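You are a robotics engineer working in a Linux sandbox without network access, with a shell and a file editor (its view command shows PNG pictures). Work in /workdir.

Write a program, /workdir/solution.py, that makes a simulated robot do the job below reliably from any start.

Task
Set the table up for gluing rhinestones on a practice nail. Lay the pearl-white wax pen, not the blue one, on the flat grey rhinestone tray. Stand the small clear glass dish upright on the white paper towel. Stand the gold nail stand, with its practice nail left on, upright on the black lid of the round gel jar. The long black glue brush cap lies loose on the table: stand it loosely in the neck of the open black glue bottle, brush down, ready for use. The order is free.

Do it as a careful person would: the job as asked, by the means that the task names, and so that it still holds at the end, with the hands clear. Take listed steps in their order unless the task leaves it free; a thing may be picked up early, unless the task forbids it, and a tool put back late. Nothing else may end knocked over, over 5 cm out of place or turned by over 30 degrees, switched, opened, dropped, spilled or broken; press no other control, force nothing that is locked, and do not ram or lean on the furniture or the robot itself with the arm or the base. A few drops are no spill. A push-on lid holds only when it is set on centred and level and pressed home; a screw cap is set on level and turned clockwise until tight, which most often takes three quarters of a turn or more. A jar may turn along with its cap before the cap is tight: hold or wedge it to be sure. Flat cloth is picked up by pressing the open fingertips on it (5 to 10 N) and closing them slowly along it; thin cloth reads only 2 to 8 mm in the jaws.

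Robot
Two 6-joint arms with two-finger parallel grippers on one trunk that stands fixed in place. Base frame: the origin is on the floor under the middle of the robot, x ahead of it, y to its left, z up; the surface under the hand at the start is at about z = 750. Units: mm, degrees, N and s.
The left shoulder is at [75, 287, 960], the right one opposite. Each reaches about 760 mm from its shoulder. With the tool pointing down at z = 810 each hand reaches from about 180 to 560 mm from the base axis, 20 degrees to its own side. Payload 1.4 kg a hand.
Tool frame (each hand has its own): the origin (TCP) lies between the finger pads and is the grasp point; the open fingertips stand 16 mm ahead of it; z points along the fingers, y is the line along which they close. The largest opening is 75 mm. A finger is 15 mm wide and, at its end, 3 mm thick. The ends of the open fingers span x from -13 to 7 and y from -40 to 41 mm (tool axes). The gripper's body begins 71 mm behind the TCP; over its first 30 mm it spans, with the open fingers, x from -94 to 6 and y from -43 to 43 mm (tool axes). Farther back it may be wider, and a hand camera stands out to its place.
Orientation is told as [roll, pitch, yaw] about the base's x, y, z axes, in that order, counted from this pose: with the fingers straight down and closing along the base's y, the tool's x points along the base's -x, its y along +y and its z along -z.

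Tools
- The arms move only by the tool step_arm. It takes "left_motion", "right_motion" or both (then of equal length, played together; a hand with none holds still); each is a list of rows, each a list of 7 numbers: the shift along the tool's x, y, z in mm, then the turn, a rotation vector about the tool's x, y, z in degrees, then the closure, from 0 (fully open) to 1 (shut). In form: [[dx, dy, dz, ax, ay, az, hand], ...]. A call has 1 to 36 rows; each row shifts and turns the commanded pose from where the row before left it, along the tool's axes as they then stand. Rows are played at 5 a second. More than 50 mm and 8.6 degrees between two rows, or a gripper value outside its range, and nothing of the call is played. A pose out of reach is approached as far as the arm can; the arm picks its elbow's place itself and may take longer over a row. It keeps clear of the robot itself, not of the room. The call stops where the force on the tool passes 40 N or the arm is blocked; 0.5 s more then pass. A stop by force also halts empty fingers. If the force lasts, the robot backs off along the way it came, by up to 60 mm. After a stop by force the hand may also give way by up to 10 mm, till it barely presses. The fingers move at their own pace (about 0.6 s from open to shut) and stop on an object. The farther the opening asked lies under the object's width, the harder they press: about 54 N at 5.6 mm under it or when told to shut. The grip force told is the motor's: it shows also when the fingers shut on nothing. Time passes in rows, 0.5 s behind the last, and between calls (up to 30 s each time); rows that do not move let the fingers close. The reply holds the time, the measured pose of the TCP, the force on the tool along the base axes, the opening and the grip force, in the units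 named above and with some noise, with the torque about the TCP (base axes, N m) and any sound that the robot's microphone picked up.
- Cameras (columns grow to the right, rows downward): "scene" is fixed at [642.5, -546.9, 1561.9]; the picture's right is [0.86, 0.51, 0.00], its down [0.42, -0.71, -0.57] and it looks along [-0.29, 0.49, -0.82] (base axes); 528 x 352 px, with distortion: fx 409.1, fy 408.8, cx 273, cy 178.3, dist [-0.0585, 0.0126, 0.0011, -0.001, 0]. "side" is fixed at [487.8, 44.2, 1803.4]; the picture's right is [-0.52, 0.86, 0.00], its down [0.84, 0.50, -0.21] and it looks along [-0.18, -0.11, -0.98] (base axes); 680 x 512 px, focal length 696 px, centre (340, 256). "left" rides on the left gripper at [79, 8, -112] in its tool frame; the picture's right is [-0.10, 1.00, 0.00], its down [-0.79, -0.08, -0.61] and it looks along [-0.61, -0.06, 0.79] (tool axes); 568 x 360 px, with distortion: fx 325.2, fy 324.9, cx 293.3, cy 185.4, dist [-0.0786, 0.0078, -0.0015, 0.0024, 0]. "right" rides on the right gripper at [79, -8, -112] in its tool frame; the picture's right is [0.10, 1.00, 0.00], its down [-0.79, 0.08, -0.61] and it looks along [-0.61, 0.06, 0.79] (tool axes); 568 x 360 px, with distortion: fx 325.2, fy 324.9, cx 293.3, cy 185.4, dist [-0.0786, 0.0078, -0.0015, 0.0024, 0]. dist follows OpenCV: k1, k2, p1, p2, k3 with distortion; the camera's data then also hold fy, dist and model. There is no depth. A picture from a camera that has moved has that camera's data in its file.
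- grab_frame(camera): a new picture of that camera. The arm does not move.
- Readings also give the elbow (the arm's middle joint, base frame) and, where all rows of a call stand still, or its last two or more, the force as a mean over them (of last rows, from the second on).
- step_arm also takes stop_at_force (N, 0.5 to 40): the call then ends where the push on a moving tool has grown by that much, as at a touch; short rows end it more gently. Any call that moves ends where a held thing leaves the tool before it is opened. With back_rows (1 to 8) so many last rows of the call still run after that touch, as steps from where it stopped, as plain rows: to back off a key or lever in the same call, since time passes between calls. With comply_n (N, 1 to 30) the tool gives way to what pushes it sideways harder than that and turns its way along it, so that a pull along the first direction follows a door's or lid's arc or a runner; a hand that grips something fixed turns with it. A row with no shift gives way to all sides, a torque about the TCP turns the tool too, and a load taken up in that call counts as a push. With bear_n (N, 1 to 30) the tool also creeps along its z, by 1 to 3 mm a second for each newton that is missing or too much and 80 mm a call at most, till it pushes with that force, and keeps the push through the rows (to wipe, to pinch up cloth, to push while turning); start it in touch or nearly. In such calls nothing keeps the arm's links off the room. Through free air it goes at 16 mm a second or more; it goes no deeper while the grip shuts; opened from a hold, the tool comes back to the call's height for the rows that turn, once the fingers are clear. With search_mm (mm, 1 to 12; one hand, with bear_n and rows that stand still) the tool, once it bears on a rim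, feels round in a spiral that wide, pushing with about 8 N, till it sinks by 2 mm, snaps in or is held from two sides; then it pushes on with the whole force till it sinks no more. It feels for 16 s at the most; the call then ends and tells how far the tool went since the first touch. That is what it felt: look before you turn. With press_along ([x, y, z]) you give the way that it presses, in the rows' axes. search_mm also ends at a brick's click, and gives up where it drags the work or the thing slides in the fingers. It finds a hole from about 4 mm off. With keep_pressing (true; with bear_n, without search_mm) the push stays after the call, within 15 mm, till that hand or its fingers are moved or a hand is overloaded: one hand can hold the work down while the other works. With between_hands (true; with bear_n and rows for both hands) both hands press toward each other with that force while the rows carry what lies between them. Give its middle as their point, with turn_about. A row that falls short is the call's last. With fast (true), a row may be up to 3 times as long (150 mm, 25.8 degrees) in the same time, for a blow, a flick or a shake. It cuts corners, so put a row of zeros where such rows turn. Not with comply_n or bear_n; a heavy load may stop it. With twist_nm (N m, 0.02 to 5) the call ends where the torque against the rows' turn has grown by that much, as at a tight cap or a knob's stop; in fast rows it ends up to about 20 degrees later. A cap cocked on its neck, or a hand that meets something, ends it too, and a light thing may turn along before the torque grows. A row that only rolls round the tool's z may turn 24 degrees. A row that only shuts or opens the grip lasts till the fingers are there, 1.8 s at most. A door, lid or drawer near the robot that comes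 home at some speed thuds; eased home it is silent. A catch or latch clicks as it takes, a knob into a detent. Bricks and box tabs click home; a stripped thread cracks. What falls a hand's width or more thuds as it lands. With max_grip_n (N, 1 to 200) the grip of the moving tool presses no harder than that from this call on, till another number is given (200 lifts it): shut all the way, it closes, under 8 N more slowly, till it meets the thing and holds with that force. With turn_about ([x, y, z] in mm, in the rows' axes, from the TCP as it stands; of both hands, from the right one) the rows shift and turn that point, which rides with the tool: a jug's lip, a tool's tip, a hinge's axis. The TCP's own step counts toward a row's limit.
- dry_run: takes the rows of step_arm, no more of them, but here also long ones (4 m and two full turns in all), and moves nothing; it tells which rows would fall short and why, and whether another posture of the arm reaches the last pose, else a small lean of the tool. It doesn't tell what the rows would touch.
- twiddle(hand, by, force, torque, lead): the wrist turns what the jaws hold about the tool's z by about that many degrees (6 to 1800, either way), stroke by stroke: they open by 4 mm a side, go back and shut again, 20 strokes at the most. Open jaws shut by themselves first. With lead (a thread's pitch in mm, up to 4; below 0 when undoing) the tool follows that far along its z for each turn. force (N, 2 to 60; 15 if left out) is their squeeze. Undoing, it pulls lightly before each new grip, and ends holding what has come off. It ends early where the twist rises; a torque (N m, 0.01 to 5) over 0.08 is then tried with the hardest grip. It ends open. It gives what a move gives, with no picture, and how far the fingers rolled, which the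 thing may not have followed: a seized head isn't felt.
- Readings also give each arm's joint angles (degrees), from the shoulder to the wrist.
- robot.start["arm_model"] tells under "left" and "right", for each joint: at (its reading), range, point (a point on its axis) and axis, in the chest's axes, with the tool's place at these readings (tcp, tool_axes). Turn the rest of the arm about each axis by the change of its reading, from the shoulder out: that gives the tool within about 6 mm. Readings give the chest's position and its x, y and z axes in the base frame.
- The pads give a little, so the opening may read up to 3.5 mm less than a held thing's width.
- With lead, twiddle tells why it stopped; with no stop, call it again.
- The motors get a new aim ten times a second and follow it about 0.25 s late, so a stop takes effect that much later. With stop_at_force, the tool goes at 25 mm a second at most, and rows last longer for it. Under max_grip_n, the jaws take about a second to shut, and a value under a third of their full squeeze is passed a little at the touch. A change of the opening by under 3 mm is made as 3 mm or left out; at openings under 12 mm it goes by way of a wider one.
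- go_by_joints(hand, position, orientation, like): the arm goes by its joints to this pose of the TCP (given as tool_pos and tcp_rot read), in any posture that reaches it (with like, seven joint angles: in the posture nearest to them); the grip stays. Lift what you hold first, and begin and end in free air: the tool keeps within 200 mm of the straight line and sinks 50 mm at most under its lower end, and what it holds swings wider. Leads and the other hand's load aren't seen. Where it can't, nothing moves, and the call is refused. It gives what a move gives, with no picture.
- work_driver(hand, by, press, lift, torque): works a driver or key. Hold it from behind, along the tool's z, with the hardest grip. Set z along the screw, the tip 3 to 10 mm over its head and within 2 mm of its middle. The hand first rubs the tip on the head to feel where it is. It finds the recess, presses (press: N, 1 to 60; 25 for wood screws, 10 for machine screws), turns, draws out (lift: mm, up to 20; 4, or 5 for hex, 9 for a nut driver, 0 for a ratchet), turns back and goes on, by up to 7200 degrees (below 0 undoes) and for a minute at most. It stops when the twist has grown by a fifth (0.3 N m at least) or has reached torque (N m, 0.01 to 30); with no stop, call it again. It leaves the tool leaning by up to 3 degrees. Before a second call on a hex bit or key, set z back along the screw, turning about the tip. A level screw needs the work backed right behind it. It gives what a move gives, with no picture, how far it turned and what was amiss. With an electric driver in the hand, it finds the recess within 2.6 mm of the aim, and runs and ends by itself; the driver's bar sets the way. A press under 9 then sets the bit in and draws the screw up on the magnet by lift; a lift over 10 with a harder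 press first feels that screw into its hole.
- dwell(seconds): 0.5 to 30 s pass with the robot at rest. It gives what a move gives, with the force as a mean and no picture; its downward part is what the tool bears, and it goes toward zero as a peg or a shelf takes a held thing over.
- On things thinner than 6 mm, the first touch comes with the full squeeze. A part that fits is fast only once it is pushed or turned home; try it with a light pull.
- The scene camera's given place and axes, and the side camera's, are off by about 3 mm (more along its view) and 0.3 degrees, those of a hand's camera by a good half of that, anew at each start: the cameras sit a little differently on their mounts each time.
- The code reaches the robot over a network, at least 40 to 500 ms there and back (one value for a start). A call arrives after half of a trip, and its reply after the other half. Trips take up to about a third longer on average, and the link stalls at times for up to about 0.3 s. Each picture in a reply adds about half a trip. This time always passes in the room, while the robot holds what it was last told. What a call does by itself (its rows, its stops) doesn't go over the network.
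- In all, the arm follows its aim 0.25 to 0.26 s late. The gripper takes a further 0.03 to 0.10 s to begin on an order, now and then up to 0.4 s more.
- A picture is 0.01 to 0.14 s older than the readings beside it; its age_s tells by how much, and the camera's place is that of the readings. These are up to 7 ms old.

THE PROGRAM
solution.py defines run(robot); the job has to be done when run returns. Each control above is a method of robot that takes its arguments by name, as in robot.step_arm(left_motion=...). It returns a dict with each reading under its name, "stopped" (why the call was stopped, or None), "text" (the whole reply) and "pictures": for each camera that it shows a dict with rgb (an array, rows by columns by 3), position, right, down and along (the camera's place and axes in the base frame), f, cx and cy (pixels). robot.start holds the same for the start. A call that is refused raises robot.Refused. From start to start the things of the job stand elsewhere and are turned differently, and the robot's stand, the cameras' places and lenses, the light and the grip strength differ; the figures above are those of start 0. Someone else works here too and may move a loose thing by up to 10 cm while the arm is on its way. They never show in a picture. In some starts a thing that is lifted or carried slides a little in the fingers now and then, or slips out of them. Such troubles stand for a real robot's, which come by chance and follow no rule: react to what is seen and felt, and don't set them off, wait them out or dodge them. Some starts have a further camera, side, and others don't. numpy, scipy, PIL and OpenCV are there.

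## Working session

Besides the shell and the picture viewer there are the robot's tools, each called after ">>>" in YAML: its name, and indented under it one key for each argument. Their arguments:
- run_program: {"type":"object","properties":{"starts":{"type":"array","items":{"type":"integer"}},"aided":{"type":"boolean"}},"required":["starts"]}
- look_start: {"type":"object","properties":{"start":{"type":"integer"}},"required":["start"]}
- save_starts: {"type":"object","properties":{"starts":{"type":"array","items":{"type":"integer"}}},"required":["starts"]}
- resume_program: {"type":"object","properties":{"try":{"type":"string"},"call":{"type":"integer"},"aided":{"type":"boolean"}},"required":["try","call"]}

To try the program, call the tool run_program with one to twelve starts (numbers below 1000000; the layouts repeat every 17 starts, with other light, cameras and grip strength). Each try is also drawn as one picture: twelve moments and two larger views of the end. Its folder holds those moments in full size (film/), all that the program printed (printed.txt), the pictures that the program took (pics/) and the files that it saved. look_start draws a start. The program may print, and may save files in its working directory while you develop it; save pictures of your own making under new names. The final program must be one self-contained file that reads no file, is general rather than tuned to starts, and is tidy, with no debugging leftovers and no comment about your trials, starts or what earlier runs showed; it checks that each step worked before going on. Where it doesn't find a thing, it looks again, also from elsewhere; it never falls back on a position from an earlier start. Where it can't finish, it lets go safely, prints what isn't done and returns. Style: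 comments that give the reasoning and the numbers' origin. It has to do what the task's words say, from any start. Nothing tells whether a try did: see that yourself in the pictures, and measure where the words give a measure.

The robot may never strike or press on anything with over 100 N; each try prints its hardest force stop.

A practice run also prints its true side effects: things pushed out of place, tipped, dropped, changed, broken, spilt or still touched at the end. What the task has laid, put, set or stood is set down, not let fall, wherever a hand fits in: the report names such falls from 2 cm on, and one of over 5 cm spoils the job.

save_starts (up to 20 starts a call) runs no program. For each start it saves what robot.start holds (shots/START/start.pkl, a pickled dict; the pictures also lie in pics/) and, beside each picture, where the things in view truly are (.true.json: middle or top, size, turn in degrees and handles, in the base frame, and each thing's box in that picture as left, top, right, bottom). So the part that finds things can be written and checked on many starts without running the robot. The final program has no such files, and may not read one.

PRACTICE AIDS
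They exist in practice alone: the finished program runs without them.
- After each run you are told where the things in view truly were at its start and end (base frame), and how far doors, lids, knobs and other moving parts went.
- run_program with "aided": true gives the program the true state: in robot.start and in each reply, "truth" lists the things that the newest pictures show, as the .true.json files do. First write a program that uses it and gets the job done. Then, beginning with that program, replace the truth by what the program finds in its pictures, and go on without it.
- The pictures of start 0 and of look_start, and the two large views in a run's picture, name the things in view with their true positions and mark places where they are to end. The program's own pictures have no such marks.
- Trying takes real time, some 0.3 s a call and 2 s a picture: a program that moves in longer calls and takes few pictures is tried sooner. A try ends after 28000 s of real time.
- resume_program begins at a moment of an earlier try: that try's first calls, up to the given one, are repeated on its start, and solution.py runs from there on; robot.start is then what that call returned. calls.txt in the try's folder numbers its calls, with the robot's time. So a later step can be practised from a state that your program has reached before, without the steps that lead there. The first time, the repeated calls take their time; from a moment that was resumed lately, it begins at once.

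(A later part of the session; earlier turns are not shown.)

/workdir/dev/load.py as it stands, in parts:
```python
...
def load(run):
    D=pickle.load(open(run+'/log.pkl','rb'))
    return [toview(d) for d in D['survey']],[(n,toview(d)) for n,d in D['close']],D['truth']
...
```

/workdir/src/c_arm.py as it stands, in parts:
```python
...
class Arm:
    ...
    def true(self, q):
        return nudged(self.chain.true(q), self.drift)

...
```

View /workdir/v/a.png

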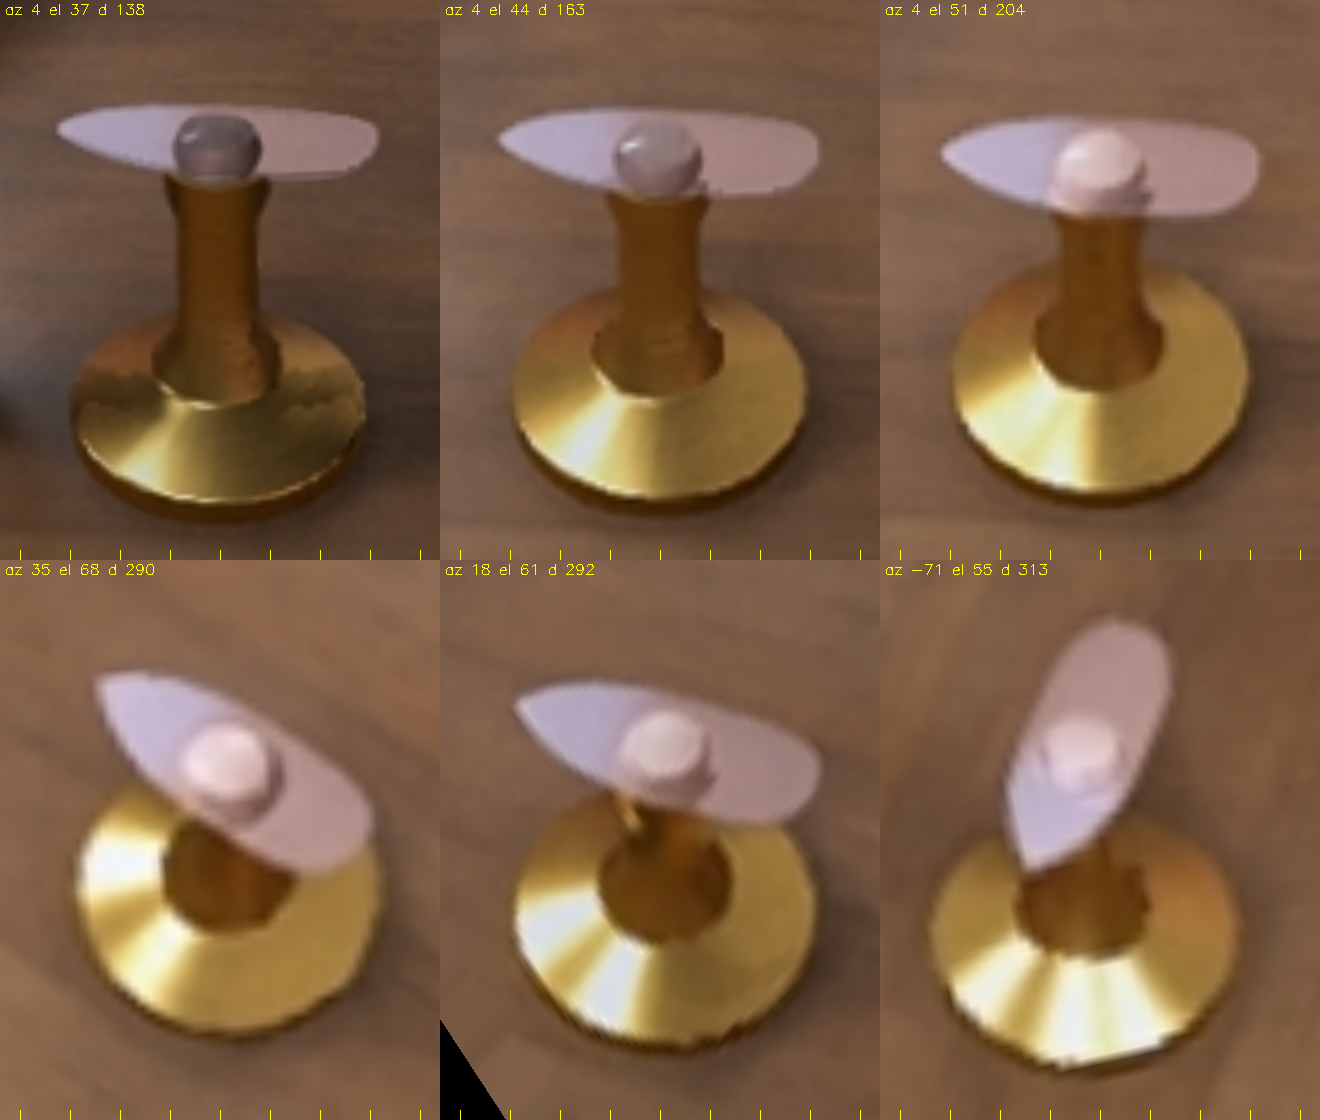

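```bash
cd /workdir; python - <<'E'
import pickle,glob,json
for f in glob.glob('shots/*/pics/*.true.json'):
    for t in json.load(open(f))['things']:
        if t['name']=='practice nail': print(f,t)
for r in sorted(glob.glob('runs/010*')):
    D=pickle.load(open(r+'/log.pkl','rb')); last=None
    print(r, sorted(D['truth']) if r.endswith('22') else '')
    for i,(n,kw,rep) in enumerate(D['log']):
        T={t['name']:t for t in rep.get('truth') or []}
        if 'practice nail' in T:
            s=(T['practice nail'],{k:T.get('gold nail stand',{}).get(k) for k in('centre','yaw','tilt')})
            s=str(s[0]['centre'])+str(s[0].get('yaw'))+' '+str(s[0].get('tilt'))+str(s[0].get('size'))+str(s[1])
            if s!=last: print('  ',i,s)
            last=s
E
```

```text
shots/4/pics/000_side.true.json {'name': 'practice nail', 'centre': [450.0, -370.0, 786.0], 'size': [29.0, 12.0, 3.0], 'yaw': 90.0, 'tilt': 0, 'foot_top_z': [785.0, 787.0], 'box': [300, 439, 309, 457]}
shots/4/pics/000_scene.true.json {'name': 'practice nail', 'centre': [450.0, -370.0, 786.0], 'size': [29.0, 12.0, 3.0], 'yaw': 90.0, 'tilt': 0, 'foot_top_z': [785.0, 787.0], 'box': [135, 177, 144, 183]}
shots/4/pics/000_right.true.json {'name': 'practice nail', 'centre': [450.0, -370.0, 786.0], 'size': [29.0, 12.0, 3.0], 'yaw': 90.0, 'tilt': 0, 'foot_top_z': [785.0, 787.0], 'box': [155, 141, 180, 152]}
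shots/4/pics/000_left.true.json {'name': 'practice nail', 'centre': [450.0, -370.0, 786.0], 'size': [29.0, 12.0, 3.0], 'yaw': 90.0, 'tilt': 0, 'foot_top_z': [785.0, 787.0]}
runs/010_start17 
   33 [450.0, -370.0, 786.0]90.0 0[29.0, 12.0, 3.0]{'centre': [450.0, -370.0, 768.0], 'yaw': 90.0, 'tilt': 0}
   137 [449.0, -371.0, 786.0]90.0 0[29.0, 12.0, 3.0]{'centre': [449.0, -371.0, 768.0], 'yaw': 90.0, 'tilt': 0}
   139 [446.0, -371.0, 807.0]90.0 1[29.0, 12.0, 3.0]{'centre': [446.0, -371.0, 789.0], 'yaw': 90.0, 'tilt': 1}
   140 [496.0, -240.0, 847.0]90.0 0[29.0, 12.0, 3.0]{'centre': [496.0, -239.0, 829.0], 'yaw': 90.0, 'tilt': 0}
   142 [496.0, -240.0, 848.0]90.0 0[29.0, 12.0, 3.0]{'centre': [496.0, -239.0, 830.0], 'yaw': 90.0, 'tilt': 0}
   144 [499.0, -239.0, 841.0]90.0 0[29.0, 12.0, 3.0]{'centre': [499.0, -239.0, 823.0], 'yaw': 90.0, 'tilt': 0}
   145 [498.0, -236.0, 834.0]90.0 0[29.0, 12.0, 3.0]{'centre': [498.0, -236.0, 816.0], 'yaw': 90.0, 'tilt': 0}
   146 [497.0, -236.0, 834.0]90.0 0[29.0, 12.0, 3.0]{'centre': [497.0, -236.0, 816.0], 'yaw': 90.0, 'tilt': 0}
   147 [496.0, -237.0, 835.0]90.0 0[29.0, 12.0, 3.0]{'centre': [496.0, -236.0, 817.0], 'yaw': 90.0, 'tilt': 0}
   148 [498.0, -236.0, 837.0]90.0 0[29.0, 12.0, 3.0]{'centre': [498.0, -236.0, 819.0], 'yaw': 90.0, 'tilt': 0}
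   150 [500.0, -236.0, 831.0]90.0 0[29.0, 12.0, 3.0]{'centre': [500.0, -235.0, 813.0], 'yaw': 90.0, 'tilt': 0}
   153 [500.0, -235.0, 831.0]90.0 0[29.0, 12.0, 3.0]{'centre': [500.0, -235.0, 813.0], 'yaw': 90.0, 'tilt': 0}
   156 [500.0, -237.0, 831.0]90.0 0[29.0, 12.0, 3.0]{'centre': [500.0, -237.0, 813.0], 'yaw': 90.0, 'tilt': 0}
runs/010_start18 
   8 [400.0, -320.0, 786.0]90.0 0[29.0, 12.0, 3.0]{'centre': [400.0, -320.0, 768.0], 'yaw': 90.0, 'tilt': 0}
   147 [400.0, -319.0, 786.0]90.0 0[29.0, 12.0, 3.0]{'centre': [400.0, -319.0, 768.0], 'yaw': 90.0, 'tilt': 0}
   149 [395.0, -319.0, 792.0]90.0 1[29.0, 12.0, 3.0]{'centre': [394.0, -319.0, 774.0], 'yaw': 90.0, 'tilt': 1}
   150 [446.0, -186.0, 848.0]75.0 0[29.0, 12.0, 3.0]{'centre': [446.0, -186.0, 830.0], 'yaw': 75.0, 'tilt': 0}
   154 [449.0, -185.0, 843.0]75.0 1[29.0, 12.0, 3.0]{'centre': [450.0, -185.0, 825.0], 'yaw': 75.0, 'tilt': 1}
   155 [448.0, -185.0, 837.0]75.0 1[29.0, 12.0, 3.0]{'centre': [448.0, -185.0, 819.0], 'yaw': 75.0, 'tilt': 1}
   156 [448.0, -185.0, 831.0]75.0 0[29.0, 12.0, 3.0]{'centre': [448.0, -185.0, 813.0], 'yaw': 75.0, 'tilt': 0}
   158 [448.0, -186.0, 831.0]75.0 0[29.0, 12.0, 3.0]{'centre': [448.0, -185.0, 813.0], 'yaw': 75.0, 'tilt': 0}
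   159 [448.0, -186.0, 831.0]75.0 0[29.0, 12.0, 3.0]{'centre': [448.0, -186.0, 813.0], 'yaw': 75.0, 'tilt': 0}
   162 [448.0, -186.0, 831.0]74.0 0[29.0, 12.0, 3.0]{'centre': [448.0, -186.0, 813.0], 'yaw': 74.0, 'tilt': 0}
runs/010_start22 ['blue wax pen', 'builder gel jar', 'cherry brush cap', 'cherry polish bottle', 'coiled cord', 'cotton swab', 'dappen dish', 'direction slider', 'drill power switch', 'gel jar lid', 'glue brush cap', 'gold nail stand', 'handpiece cradle', 'large blue rhinestone', 'large clear rhinestone', 'liner brush', 'medium gold rhinestone', 'medium pink rhinestone', 'milk brush cap', 'nail drill control box', 'nail drill handpiece', 'nail glue bottle', 'paper towel', 'pearl wax pen', 'practice nail', 'primer bottle', 'primer brush cap', 'quilted arm rest', 'rhinestone tray', 'rose brush cap', 'rose polish bottle', 'sanding band', 'small blue rhinestone', 'small clear rhinestone', 'small gold rhinestone', 'small pink rhinestone', 'speed dial']
   31 [500.0, -270.0, 786.0]90.0 0[29.0, 12.0, 3.0]{'centre': [500.0, -270.0, 768.0], 'yaw': 90.0, 'tilt': 0}
   142 [500.0, -272.0, 786.0]90.0 0[29.0, 12.0, 3.0]{'centre': [500.0, -272.0, 768.0], 'yaw': 90.0, 'tilt': 0}
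   144 [494.0, -272.0, 788.0]90.0 1[29.0, 12.0, 3.0]{'centre': [494.0, -272.0, 770.0], 'yaw': 90.0, 'tilt': 1}
   145 [546.0, -139.0, 838.0]75.0 2[29.0, 12.0, 3.0]{'centre': [547.0, -139.0, 820.0], 'yaw': 75.0, 'tilt': 2}
   149 [549.0, -137.0, 832.0]75.0 2[29.0, 12.0, 3.0]{'centre': [550.0, -138.0, 814.0], 'yaw': 75.0, 'tilt': 2}
   150 [551.0, -137.0, 831.0]75.0 3[29.0, 12.0, 3.0]{'centre': [551.0, -137.0, 813.0], 'yaw': 75.0, 'tilt': 0}
   152 [550.0, -137.0, 831.0]75.0 3[29.0, 12.0, 3.0]{'centre': [551.0, -137.0, 813.0], 'yaw': 75.0, 'tilt': 0}
   153 [550.0, -137.0, 831.0]74.0 2[29.0, 12.0, 3.0]{'centre': [551.0, -137.0, 813.0], 'yaw': 75.0, 'tilt': 0}
   154 [550.0, -136.0, 831.0]74.0 2[29.0, 12.0, 3.0]{'centre': [551.0, -136.0, 813.0], 'yaw': 75.0, 'tilt': 0}
   157 [551.0, -136.0, 831.0]75.0 1[29.0, 12.0, 3.0]{'centre': [551.0, -136.0, 813.0], 'yaw': 75.0, 'tilt': 0}
   159 [550.0, -136.0, 831.0]75.0 1[29.0, 12.0, 3.0]{'centre': [551.0, -136.0, 813.0], 'yaw': 75.0, 'tilt': 0}
   160 [550.0, -135.0, 831.0]75.0 1[29.0, 12.0, 3.0]{'centre': [551.0, -135.0, 813.0], 'yaw': 75.0, 'tilt': 0}
   161 [550.0, -135.0, 831.0]75.0 1[29.0, 12.0, 3.0]{'centre': [550.0, -135.0, 813.0], 'yaw': 75.0, 'tilt': 0}
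   163 [550.0, -135.0, 831.0]75.0 0[29.0, 12.0, 3.0]{'centre': [550.0, -135.0, 813.0], 'yaw': 75.0, 'tilt': 0}
   164 [551.0, -135.0, 831.0]75.0 1[29.0, 12.0, 3.0]{'centre': [551.0, -135.0, 813.0], 'yaw': 75.0, 'tilt': 0}
   165 [551.0, -134.0, 831.0]75.0 1[29.0, 12.0, 3.0]{'centre': [551.0, -134.0, 813.0], 'yaw': 75.0, 'tilt': 0}
   166 [551.0, -134.0, 831.0]74.0 0[29.0, 12.0, 3.0]{'centre': [551.0, -134.0, 813.0], 'yaw': 74.0, 'tilt': 0}
   167 [550.0, -135.0, 831.0]74.0 0[29.0, 12.0, 3.0]{'centre': [550.0, -135.0, 813.0], 'yaw': 74.0, 'tilt': 0}
   170 [541.0, -141.0, 831.0]71.0 0[29.0, 12.0, 3.0]{'centre': [541.0, -141.0, 813.0], 'yaw': 71.0, 'tilt': 0}
runs/010_start28 
   33 [500.0, -370.0, 786.0]90.0 0[29.0, 12.0, 3.0]{'centre': [500.0, -370.0, 768.0], 'yaw': 90.0, 'tilt': 0}
   143 [500.0, -371.0, 786.0]90.0 0[29.0, 12.0, 3.0]{'centre': [500.0, -371.0, 768.0], 'yaw': 90.0, 'tilt': 0}
   145 [495.0, -370.0, 789.0]90.0 1[29.0, 12.0, 3.0]{'centre': [495.0, -370.0, 771.0], 'yaw': 90.0, 'tilt': 1}
   146 [545.0, -238.0, 849.0]90.0 0[29.0, 12.0, 3.0]{'centre': [545.0, -238.0, 831.0], 'yaw': 90.0, 'tilt': 0}
   150 [548.0, -237.0, 841.0]90.0 1[29.0, 12.0, 3.0]{'centre': [548.0, -237.0, 823.0], 'yaw': 90.0, 'tilt': 1}
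   151 [550.0, -237.0, 839.0]90.0 1[29.0, 12.0, 3.0]{'centre': [550.0, -237.0, 821.0], 'yaw': 90.0, 'tilt': 1}
   152 [548.0, -237.0, 832.0]90.0 0[29.0, 12.0, 3.0]{'centre': [548.0, -237.0, 814.0], 'yaw': 90.0, 'tilt': 0}
   153 [548.0, -237.0, 833.0]89.0 0[29.0, 12.0, 3.0]{'centre': [548.0, -237.0, 815.0], 'yaw': 89.0, 'tilt': 0}
   154 [548.0, -236.0, 835.0]90.0 0[29.0, 12.0, 3.0]{'centre': [548.0, -236.0, 817.0], 'yaw': 90.0, 'tilt': 0}
   155 [549.0, -236.0, 835.0]89.0 0[29.0, 12.0, 3.0]{'centre': [549.0, -235.0, 817.0], 'yaw': 89.0, 'tilt': 0}
   156 [551.0, -235.0, 831.0]89.0 1[29.0, 12.0, 3.0]{'centre': [552.0, -235.0, 813.0], 'yaw': 89.0, 'tilt': 1}
   157 [551.0, -235.0, 831.0]89.0 0[29.0, 12.0, 3.0]{'centre': [551.0, -235.0, 813.0], 'yaw': 89.0, 'tilt': 0}
   158 [552.0, -235.0, 831.0]89.0 0[29.0, 12.0, 3.0]{'centre': [552.0, -235.0, 813.0], 'yaw': 89.0, 'tilt': 0}
   159 [551.0, -236.0, 831.0]89.0 0[29.0, 12.0, 3.0]{'centre': [551.0, -236.0, 813.0], 'yaw': 89.0, 'tilt': 0}
```

```bash
cd /workdir && ls && cat build.sh && wc -l src/* dev/*.py && cat src/a_core.py
```

```text
build.sh
dev
pics
runs
shots
solution.py
src
start0
v
#!/bin/bash
# usage: build.sh [experiment file]; without one, the final program
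cd /workdir
if [ -n "$1" ]; then cat src/[a-d]_*.py dev/harness.py "$1" > solution.py; else cat src/*.py > solution.py; fi
python -m py_compile solution.py && wc -l solution.py; rm -rf __pycache__
   441 src/a_core.py
   215 src/b_things.py
   184 src/c_arm.py
   215 src/d_job.py
    15 dev/an1.py
    13 dev/an10.py
    32 dev/an11.py
    11 dev/an12.py
    11 dev/an13.py
    31 dev/an2.py
    17 dev/an3.py
    11 dev/an4.py
    30 dev/an5.py
    19 dev/an6.py
    11 dev/an7.py
    35 dev/an8.py
     9 dev/an9.py
    35 dev/arm0.py
    23 dev/cam.py
     8 dev/e1.py
    20 dev/e2.py
    12 dev/e3.py
     8 dev/e4.py
    38 dev/harness.py
    36 dev/kin.py
    21 dev/load.py
    11 dev/mkposes.py
    12 dev/mont.py
    16 dev/off.py
    32 dev/p1.py
    24 dev/p2.py
    39 dev/p3.py
   105 dev/reg.py
    23 dev/snaps.py
    15 dev/summ.py
     6 dev/t1.py
    23 dev/t_ba.py
    22 dev/t_det.py
     9 dev/t_guess.py
     7 dev/t_plan.py
    31 dev/t_room.py
    10 dev/v1.py
    24 dev/v2.py
    17 dev/v3.py
    10 dev/v4.py
     7 dev/v5.py
     8 dev/v6.py
    15 dev/v7.py
  1967 total
import cv2
import numpy as np
from scipy.optimize import minimize
from scipy.spatial import ConvexHull, cKDTree
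from scipy.spatial.transform import Rotation

TABLE = 750.0                       # height of the table top; defines the height of the world frame
UP = np.array([0.0, 0.0, 1.0])
DOWN = np.diag([-1.0, 1.0, -1.0])   # tool axes with the fingers straight down, closing along y


# ---------------------------------------------------------------------------------------------
# Geometry. A pose is a 4 x 4 matrix; lengths are in mm and angles in degrees.
# ---------------------------------------------------------------------------------------------

def unit(v):
    return v / (np.linalg.norm(v, axis=-1, keepdims=True) + 1e-12)


def turn(rotvec):
    return cv2.Rodrigues(np.radians(np.asarray(rotvec, float)))[0]


def turn_of(rot):
    return Rotation.from_matrix(rot).as_rotvec(degrees=True)


def pose(position, rot):
    m = np.eye(4)
    m[:3, :3], m[:3, 3] = rot, position
    return m


def apply(m, points):
    return np.asarray(points, float) @ m[:3, :3].T + m[:3, 3]


def nudged(m, delta):
    """The pose shifted by delta[:3] and turned about its own origin by delta[3:] (world axes)."""
    return pose(m[:3, 3] + delta[:3], turn(delta[3:]) @ m[:3, :3])


def raised(m, height):
    return pose(m[:3, 3] + height * UP, m[:3, :3])


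def backed(m, distance):
    """The tool pose drawn back along the fingers."""
    return pose(m[:3, 3] - distance * m[:3, 2], m[:3, :3])


def gap(a, b):
    """The nudge that takes pose b to pose a."""
    return np.r_[a[:3, 3] - b[:3, 3], turn_of(a[:3, :3] @ b[:3, :3].T)]


def attitude(heading, tilt=0.0, roll=0.0):
    """Tool axes for a hand that faces `heading`, its fingers tilted that way from straight down."""
    return turn([0, 0, heading]) @ turn([0, -tilt, 0]) @ turn([roll, 0, 0]) @ DOWN


def angles_of(rot):
    """The heading, tilt and roll of these tool axes."""
    return Rotation.from_matrix(rot @ DOWN).as_euler("ZYX", degrees=True) * [1, -1, 1]


def level(heading):
    return np.array([np.cos(np.radians(heading)), np.sin(np.radians(heading)), 0.0])


def bearing(v):
    return np.degrees(np.arctan2(v[1], v[0]))


def wrap(angle, period=360.0):
    return (angle + period / 2) % period - period / 2


def box(xs, ys, zs):
    return np.array([[x, y, z] for x in xs for y in ys for z in zs], float)


def skin(pieces, pitch):
    """Points about a pitch apart all over the surface of convex pieces."""
    points = []
    for piece in pieces:
        for a, b, c in piece[ConvexHull(piece).simplices]:
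            count = int(np.linalg.norm([b - a, c - b, a - c], axis=1).max() / pitch) + 1
            i, j = np.divide(np.tril_indices(count + 1), count)
            points.append(a + np.outer(i, b - a) + np.outer(j, c - b))
    points = np.concatenate(points)
    return points[np.unique((points / pitch).round(), axis=0, return_index=True)[1]]


# ---------------------------------------------------------------------------------------------
# Kinematics, and the difference between what the motors read and where the hand truly is.
# ---------------------------------------------------------------------------------------------

JOINTS = [0, 1, 3, 4, 5, 6]         # the third of the seven readings is a dummy


class Chain:
    """One arm's kinematics from the robot's own model, with an error model learnt in the run."""

    # The errors: joint zeros, base shift, tool shift, base tilt, tool turn and joint gains (degrees
    # per 100 degrees). The wrist carries most of the manual's 2 to 6 degrees, and the base shift
    # goes with it. The means are the arms' sag, from calibrating them against the table.
    MEAN = np.r_[0, 0.7, 0, 0, 0, 0, 0, 0, -3, 0, 0, -2, 0, -1.15, 0, 0, 0, -0.5, 0, -0.5, -1, -0.9, 0]
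    SPREAD = np.r_[0.7, 0.7, 0.7, 4, 3, 3, [25] * 3, [2] * 3, [0.3] * 2, [0.3] * 3, [0.4] * 6]

    def __init__(self, start, side):
        model = start["arm_model"][side]
        chest = pose(start["chest position"], np.transpose(start["chest axes"]))
        self.home = np.array(model["at"])[JOINTS]
        self.points = apply(chest, np.array(model["point"])[JOINTS])
        self.axes = unit(np.array(model["axis"])[JOINTS] @ chest[:3, :3].T)
        axes = Rotation.from_matrix(np.transpose(model["tool_axes"])).as_matrix()
        self.tool = chest @ pose(model["tcp"], axes)
        # Stay off the stops by more than the joints' lag, and well off the stretched elbow.
        self.low, self.high = np.array(model["range"])[JOINTS].T + [[5, 5, 25, 5, 8, 6], [-5, -5, -15, -5, -8, -6]]
        self.error = self.MEAN.copy()
        self.information = np.diag(self.SPREAD ** -2.0)

    def links(self, q):
        """The tool's pose, and a point and the axis of each joint."""
        m, points, axes = np.eye(4), [], []
        for point, axis, angle in zip(self.points, self.axes, q - self.home):
            points.append(apply(m, point))
            axes.append(m[:3, :3] @ axis)
            rot = turn(axis * angle)
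            m = m @ pose(point - rot @ point, rot)
        return m @ self.tool, np.array(points), np.array(axes)

    def read(self, q):
        """The pose that the robot reads at these joint angles."""
        return self.links(q)[0]

    def true(self, q, error=None):
        """The pose that the tool truly has at these readings."""
        e = self.error if error is None else error
        m = self.read(q + e[:6] + e[17:] * (q - self.home) / 100) @ pose(e[9:12], turn(e[14:17]))
        base, lean = self.points[0], turn([e[12], e[13], 0])
        return pose(base - lean @ base + e[6:9], lean) @ m

    def sensitivity(self, q, mount):
        """How the pose of something mounted on the tool changes with each error (6 rows)."""
        here = self.true(q) @ mount
        steps = 0.01 * np.eye(len(self.error))
        return np.transpose([gap(self.true(q, self.error + s) @ mount, here) for s in steps]) / 0.01

    def solve(self, goal, q, forward=None, bounded=True):
        """Joint readings, found from q on, that put the tool at goal; and the miss in mm."""
        forward = forward or self.true
        weight = np.array([1, 1, 1, 3, 3, 3.0])     # a degree counts as 3 mm
        for _ in range(40):
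            miss = gap(goal, forward(q)) * weight
            tool, points, axes = self.links(q)
            jacobian = np.vstack([np.radians(np.cross(axes, tool[:3, 3] - points)).T, axes.T])
            jacobian *= weight[:, None]
            step = np.linalg.solve(jacobian.T @ jacobian + 0.01 * np.eye(6), jacobian.T @ miss)
            new = q + step * min(1.0, 20 / (np.abs(step).max() + 1e-9))
            new = np.clip(new, self.low, self.high) if bounded else new
            q, moved = new, np.abs(new - q).max()
            if moved < 0.005:
                break
        return q, np.linalg.norm(miss)


# ---------------------------------------------------------------------------------------------
# Pictures.
# ---------------------------------------------------------------------------------------------

# Outline of the finger on the +y side, in tool axes with y counted from its gripping face: two
# convex pieces (slim tip, thick root), measured from the hand cameras' pictures.
FINGER = [np.array([[6, 0, 16.5], [6, 3, 16.5], [-3, 0, 16.5], [-3, 3, 16.5],
                    [6, 0, -10], [6, 8, -10], [-27, 0, -10], [-27, 8, -10]]),
          np.array([[6, 0, -10], [6, 8, -10], [-27, 0, -10], [-27, 8, -10], [6, 3, -50], [6, 25, -50],
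                    [6, 3, -68], [6, 26, -68], [-70, 0, -68], [-70, 26, -68]])]
RAIL = box((-60, 7), (-45, 45), (-80, -59))
# The gripper's body and the wrist behind it, the camera's housing and the bracket that carries it.
HOUSING = [box((-94, 6), (-45, 45), (-190, -71)), box((57, 103), (-30, 30), (-138, -92)),
           box((6, 57), (-18, 18), (-138, -105))]


def finger_pieces(opening):
    return [(piece + [0, opening / 2, 0]) * [1, side, 1] for side in (-1, 1) for piece in FINGER]


def sample(image, uv):
    """Bilinear look-up at any array of pixel positions; NaN outside the picture."""
    flat = np.clip(uv.reshape(-1, 2), -9, 9999).astype(np.float32)
    count = len(flat)
    flat = np.pad(flat, ((0, -count % 1024), (0, 0))).reshape(-1, 1024, 2)
    values = cv2.remap(image, flat, None, cv2.INTER_LINEAR, borderValue=(np.nan,) * 4)
    return values.reshape(-1, *image.shape[2:])[:count].reshape(uv.shape[:-1] + image.shape[2:])


class View:
    """An undistorted hand-camera picture with the camera's pose (x right, y down, z ahead)."""

    BORDER = 16     # pixels added all round, to hold the corners that undistorting pushes out

    def __init__(self, picture, side, q, opening, mount, tool):
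        self.side, self.q, self.opening, self.mount = side, q, opening, mount
        self.pose = tool @ mount
        given = np.array([[picture["f"], 0, picture["cx"]],
                          [0, picture.get("fy", picture["f"]), picture["cy"]], [0, 0, 1.0]])
        self.lens = given + self.BORDER * np.array([[0, 0, 1], [0, 0, 1], [0, 0, 0]])
        size = tuple(np.array(picture["rgb"].shape[1::-1]) + 2 * self.BORDER)
        distortion = np.array(picture.get("dist", np.zeros(5)), float)
        maps = cv2.initUndistortRectifyMap(given, distortion, None, self.lens, size, cv2.CV_32FC1)
        self.rgb = cv2.remap(picture["rgb"], *maps, cv2.INTER_CUBIC, borderMode=cv2.BORDER_REPLICATE)
        self.framed = cv2.remap(np.ones(picture["rgb"].shape[:2], np.uint8), *maps, cv2.INTER_NEAREST) > 0
        self.clear = self.framed.copy()
        for piece in finger_pieces(opening) + [RAIL]:
            self.hide(apply(tool, piece), 3)
        self.cache = {}

    @property
    def eye(self):
        return self.pose[:3, 3]

    @property
    def tool(self):
        return self.pose @ np.linalg.inv(self.mount)

    def project(self, points):
        local = (np.asarray(points, float) - self.eye) @ self.pose[:3, :3]
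        return (local / np.maximum(local[..., 2:], 1.0)) @ self.lens[:2].T

    def rays(self, uv):
        return np.c_[uv, np.ones(len(uv))] @ np.linalg.inv(self.lens).T @ self.pose[:3, :3].T

    def hide(self, points, margin):
        """Leave out what the convex hull of these points covers."""
        hull = cv2.convexHull(np.clip(self.project(points), -5000, 5000).round().astype(np.int32))
        mask = cv2.fillConvexPoly(np.zeros(self.clear.shape, np.uint8), hull, 1)
        self.clear &= cv2.polylines(mask, [hull], True, 1, 2 * margin) == 0

    def wood(self):
        """Pixels with the orange-brown of the table, under any of the cameras' colour casts."""
        r, g, b = cv2.split(cv2.GaussianBlur(self.rgb.astype(np.float32), (0, 0), 1.0) + 1)
        return (self.clear & (g > 0.5 * r) & (g < 0.92 * r) & (b > 0.36 * g) & (b < 0.88 * g)
                & (r > 50) & (g < 235))

    def flatten(self, image, pitch, height=TABLE, border=0.0):
        """The image as it falls on a level plane: rows run along x and columns along y of AREA."""
        corner = np.r_[AREA[0], height] - self.eye
        grid = self.lens @ self.pose[:3, :3].T @ np.transpose([[0, pitch, 0], [pitch, 0, 0], corner])
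        rows, columns = ((AREA[1] - AREA[0]) / pitch).astype(int)
        flat = cv2.warpPerspective(image, grid, (columns, rows), borderValue=(border,) * 4,
                                   flags=cv2.INTER_LINEAR | cv2.WARP_INVERSE_MAP)
        behind = np.add.outer(np.arange(rows) * grid[2, 1], np.arange(columns) * grid[2, 0]) < 1 - grid[2, 2]
        flat[behind] = border
        return flat


# ---------------------------------------------------------------------------------------------
# The table's wood grain as the reference for the cameras' true poses.
# ---------------------------------------------------------------------------------------------

AREA = np.array([[150.0, -580.0], [760.0, 620.0]])      # all of the table that the hands can reach


def grain(view):
    """The view's wood grain on a 1 mm grid with its contrast evened out, and a weight for each cell."""
    bright = np.log(view.rgb[..., 1].astype(np.float32) + 0.5 * view.rgb[..., 0] + 10).astype(np.float32)
    wood = cv2.erode(view.wood().astype(np.float32), np.ones((3, 3)))
    x, y = (np.arange(AREA[0, k], AREA[1, k], dtype=np.float32) - view.eye[k] for k in (0, 1))
    height = view.eye[2] - TABLE
    pixel = (np.add.outer(x * x, y * y) + height ** 2) / (height * view.lens[0, 0])     # its length, mm
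    mask = ((view.flatten(wood, 1.0) > 0.99) & (pixel < 2.6)).astype(np.float32)

    def smooth(image, sigma):
        return cv2.GaussianBlur(image * mask, (0, 0), sigma) / (cv2.GaussianBlur(mask, (0, 0), sigma) + 1e-4)

    flat = view.flatten(bright, 1.0)
    band = smooth(flat, 1.0) - smooth(flat, 5.0)        # drops pixel noise, and shadows and sheen
    band *= mask / np.sqrt(smooth(band * band, 4.0) + 0.008 ** 2)
    return band, (mask / np.maximum(pixel, 0.8) ** 2).astype(np.float32)


def match_grain(a, b, reach):
    """Places (n x 2 x 2) of 40 mm patches of grain a and where they lie, within reach, in grain b."""
    half, pairs = 20, []
    edge = half + reach
    cover = np.minimum(*(cv2.blur((g[1] > 0).astype(np.float32), (2 * half, 2 * half)) for g in (a, b)))
    for i, j in np.argwhere(cover[edge:-edge:half, edge:-edge:half] > 0.5) * half + edge:
        patch = np.s_[i - half:i + half, j - half:j + half]
        fit = cv2.matchTemplate(b[0][i - edge:i + edge, j - edge:j + edge], a[0][patch], cv2.TM_CCORR_NORMED)
        u, v = np.unravel_index(fit.argmax(), fit.shape)
        if fit[u, v] < 0.35 or min(u, v) == 0 or max(u, v) == 2 * reach:
            continue
        s = fit[u - 1:u + 2, v - 1:v + 2]               # a parabola through the peak refines it
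        mixed = (s[0, 0] + s[2, 2] - s[0, 2] - s[2, 0]) / 4
        bend = -np.array([[s[0, 1] + s[2, 1] - 2 * s[1, 1], mixed], [mixed, s[1, 0] + s[1, 2] - 2 * s[1, 1]]])
        if np.linalg.eigvalsh(bend)[0] > 1e-3:
            fine = np.linalg.solve(bend, [(s[2, 1] - s[0, 1]) / 2, (s[1, 2] - s[1, 0]) / 2])
            place = AREA[0] + [i - half, j - half] + np.argwhere(a[1][patch] > 0).mean(0)
            pairs.append([place, place + [u - reach, v - reach] + np.clip(fine, -1, 1)])
    pairs = np.array(pairs, np.float32).reshape(-1, 2, 2)
    if len(pairs) < 8:
        return pairs[:0]
    agree = cv2.findHomography(pairs[:, 0], pairs[:, 1], cv2.RANSAC, 2.0)[1].ravel() > 0
    return pairs[agree] if agree.sum() >= max(8, 0.3 * len(pairs)) else pairs[:0]


def sight_lines(camera, places):
    """Places on the table as directions in the camera's own axes, which a new pose doesn't change."""
    return (np.c_[places, np.full(len(places), TABLE)] - camera[:3, 3]) @ camera[:3, :3]


def footfalls(view, lines):
    """Where sight lines meet the table."""
    rays = lines @ view.pose[:3, :3].T
    return view.eye[:2] + rays[:, :2] * (TABLE - view.eye[2]) / rays[:, 2:]


def slides(view, places):
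    """How the footfalls at these places move with a nudge of the camera (n x 2 x 6)."""
    rays = np.c_[places, np.full(len(places), TABLE)] - view.eye
    moves = np.concatenate([np.broadcast_to(np.eye(3), (len(rays), 3, 3)),
                            np.radians(np.cross(np.eye(3), rays[:, None]))], 1)
    return (moves[..., :2] - moves[..., 2:] * (rays[:, :2] / rays[:, 2:])[:, None]).transpose(0, 2, 1)


class TableMap:
    """Builds a map of the grain from a survey, then locates each new picture on it."""

    MATCH = 0.7                                         # scatter of a patch match, mm
    PLAY = np.array([0.6, 0.6, 0.5, 0.1, 0.1, 0.12])    # what the error model leaves open, mm and degrees

    def __init__(self, chains):
        self.chains, self.views, self.ties = chains, [], {}
        self.total = self.weight = 0

    def add(self, view):
        """Take a survey picture in: tie it to the earlier ones and adjust them all."""
        self.views.append(view)
        self.tie(len(self.views) - 1, 20)
        self.adjust()

    def grain_of(self, index):
        view = self.views[index]
        if np.abs(gap(view.pose, view.cache.get("drawn at", np.eye(4)))).max() > 0.3:
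            view.cache.update({"grain": grain(view), "drawn at": view.pose})
        return view.cache["grain"]

    def tie(self, i, reach):
        """Match picture i with the five others that share the most table with it."""
        masks = [view.flatten(view.wood().astype(np.float32), 8.0) for view in self.views]
        shared = [(masks[i] * mask).sum() * (j != i) for j, mask in enumerate(masks)]
        for j in np.argsort(shared)[::-1][:min(5, len(shared) - 1)]:
            pairs = match_grain(self.grain_of(i), self.grain_of(j), reach)
            self.ties.pop((j, i), None)
            if len(pairs):
                self.ties[i, j] = [sight_lines(self.views[k].cache["drawn at"], pairs[:, n])
                                   for n, k in enumerate((i, j))]

    def adjust(self):
        """Bundle adjustment of the survey's camera poses together with both arms' errors."""
        count, size = len(self.views), len(Chain.SPREAD)
        at = {side: 6 * count + k * size + np.arange(size) for k, side in enumerate(self.chains)}
        for scale in (8, 3, 1, 1, 1):                   # outliers are shut out step by step
            normal = np.zeros((6 * count + 2 * size,) * 2)
            pull = np.zeros(len(normal))

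            def observe(index, jacobian, miss, weight):
                jacobian = jacobian * weight[:, None]
                normal[np.ix_(index, index)] += jacobian.T @ jacobian
                pull[index] -= jacobian.T @ (miss * weight)

            for (i, j), lines in self.ties.items():
                a, b = footfalls(self.views[i], lines[0]), footfalls(self.views[j], lines[1])
                # Both slides are taken at one place, or shrinking the whole scene would seem to help.
                da, db = (slides(self.views[k], (a + b) / 2) for k in (i, j))
                weight = 1 / np.hypot(scale * self.MATCH, np.linalg.norm(a - b, axis=1))
                observe(np.r_[6 * i:6 * i + 6, 6 * j:6 * j + 6], np.dstack([da, -db]).reshape(-1, 12),
                        (a - b).ravel(), np.repeat(weight, 2))
            for i, view in enumerate(self.views):
                chain = self.chains[view.side]
                observe(np.r_[6 * i:6 * i + 6, at[view.side]],
                        np.c_[np.eye(6), -chain.sensitivity(view.q, view.mount)],
                        gap(view.pose, chain.true(view.q) @ view.mount), 1 / self.PLAY)
            for side, chain in self.chains.items():
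                observe(at[side], np.eye(size), chain.error - Chain.MEAN, 1 / Chain.SPREAD)
                # The fingertips lie within some millimetres of their reading: that anchors the map.
                observe(at[side], chain.sensitivity(chain.home, np.eye(4))[:3],
                        gap(chain.true(chain.home), chain.read(chain.home))[:3], np.full(3, 1 / 4))
            covariance = np.linalg.inv(normal)
            step = covariance @ pull
            for i, view in enumerate(self.views):
                view.pose = nudged(view.pose, step[6 * i:6 * i + 6])
            for side, chain in self.chains.items():
                chain.error = chain.error + step[at[side]]
                chain.information = np.linalg.inv(covariance[np.ix_(at[side], at[side])])

    def finish(self):
        """Match all survey pictures once more at their adjusted poses, and fuse them into the map."""
        self.ties = {}
        for i in range(len(self.views)):
            self.tie(i, 8)
        self.adjust()
        tied = {k for pair in self.ties for k in pair}
        self.views = [view for k, view in enumerate(self.views) if k in tied]
        for view in self.views:
            view.cache.clear()
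            self.draw(grain(view))

    def draw(self, piece):
        self.total, self.weight = self.total + piece[0] * piece[1], self.weight + piece[1]

    def locate(self, view):
        """Refine a new picture's pose on the map and learn from it. Tells whether that worked."""
        chain, expected = self.chains[view.side], view.pose
        known = self.total / (self.weight + 1e-3), self.weight
        sensitivity = chain.sensitivity(view.q, view.mount)
        spread = sensitivity @ np.linalg.solve(chain.information, sensitivity.T)
        prior = np.linalg.inv(spread + np.diag((2 * self.PLAY) ** 2))
        for reach in (12, 4):
            piece = grain(view)
            pairs = match_grain(piece, known, reach)
            if not len(pairs):
                view.pose = expected
                return False
            lines = sight_lines(view.pose, pairs[:, 0])
            for scale in (4, 2, 1, 1):
                miss = footfalls(view, lines) - pairs[:, 1]
                weight = np.repeat(1 / np.hypot(scale * self.MATCH, np.linalg.norm(miss, axis=1)), 2)
                jacobian = slides(view, pairs[:, 1]).reshape(-1, 6) * weight[:, None]
                seen = jacobian.T @ jacobian
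                pull = jacobian.T @ (miss.ravel() * weight) + prior @ gap(view.pose, expected)
                view.pose = nudged(view.pose, -np.linalg.solve(seen + prior, pull))
            if np.median(np.linalg.norm(pairs[:, 0] - pairs[:, 1], axis=1)) < 1.0:
                break
        trust = np.linalg.inv(np.linalg.inv(seen + 1e-3 * np.eye(6)) + np.diag(self.PLAY ** 2))
        chain.information = chain.information + sensitivity.T @ trust @ sensitivity
        chain.error = chain.error + np.linalg.solve(chain.information,
                                                    sensitivity.T @ trust @ gap(view.pose, expected))
        self.draw(grain(view))
        return True
```

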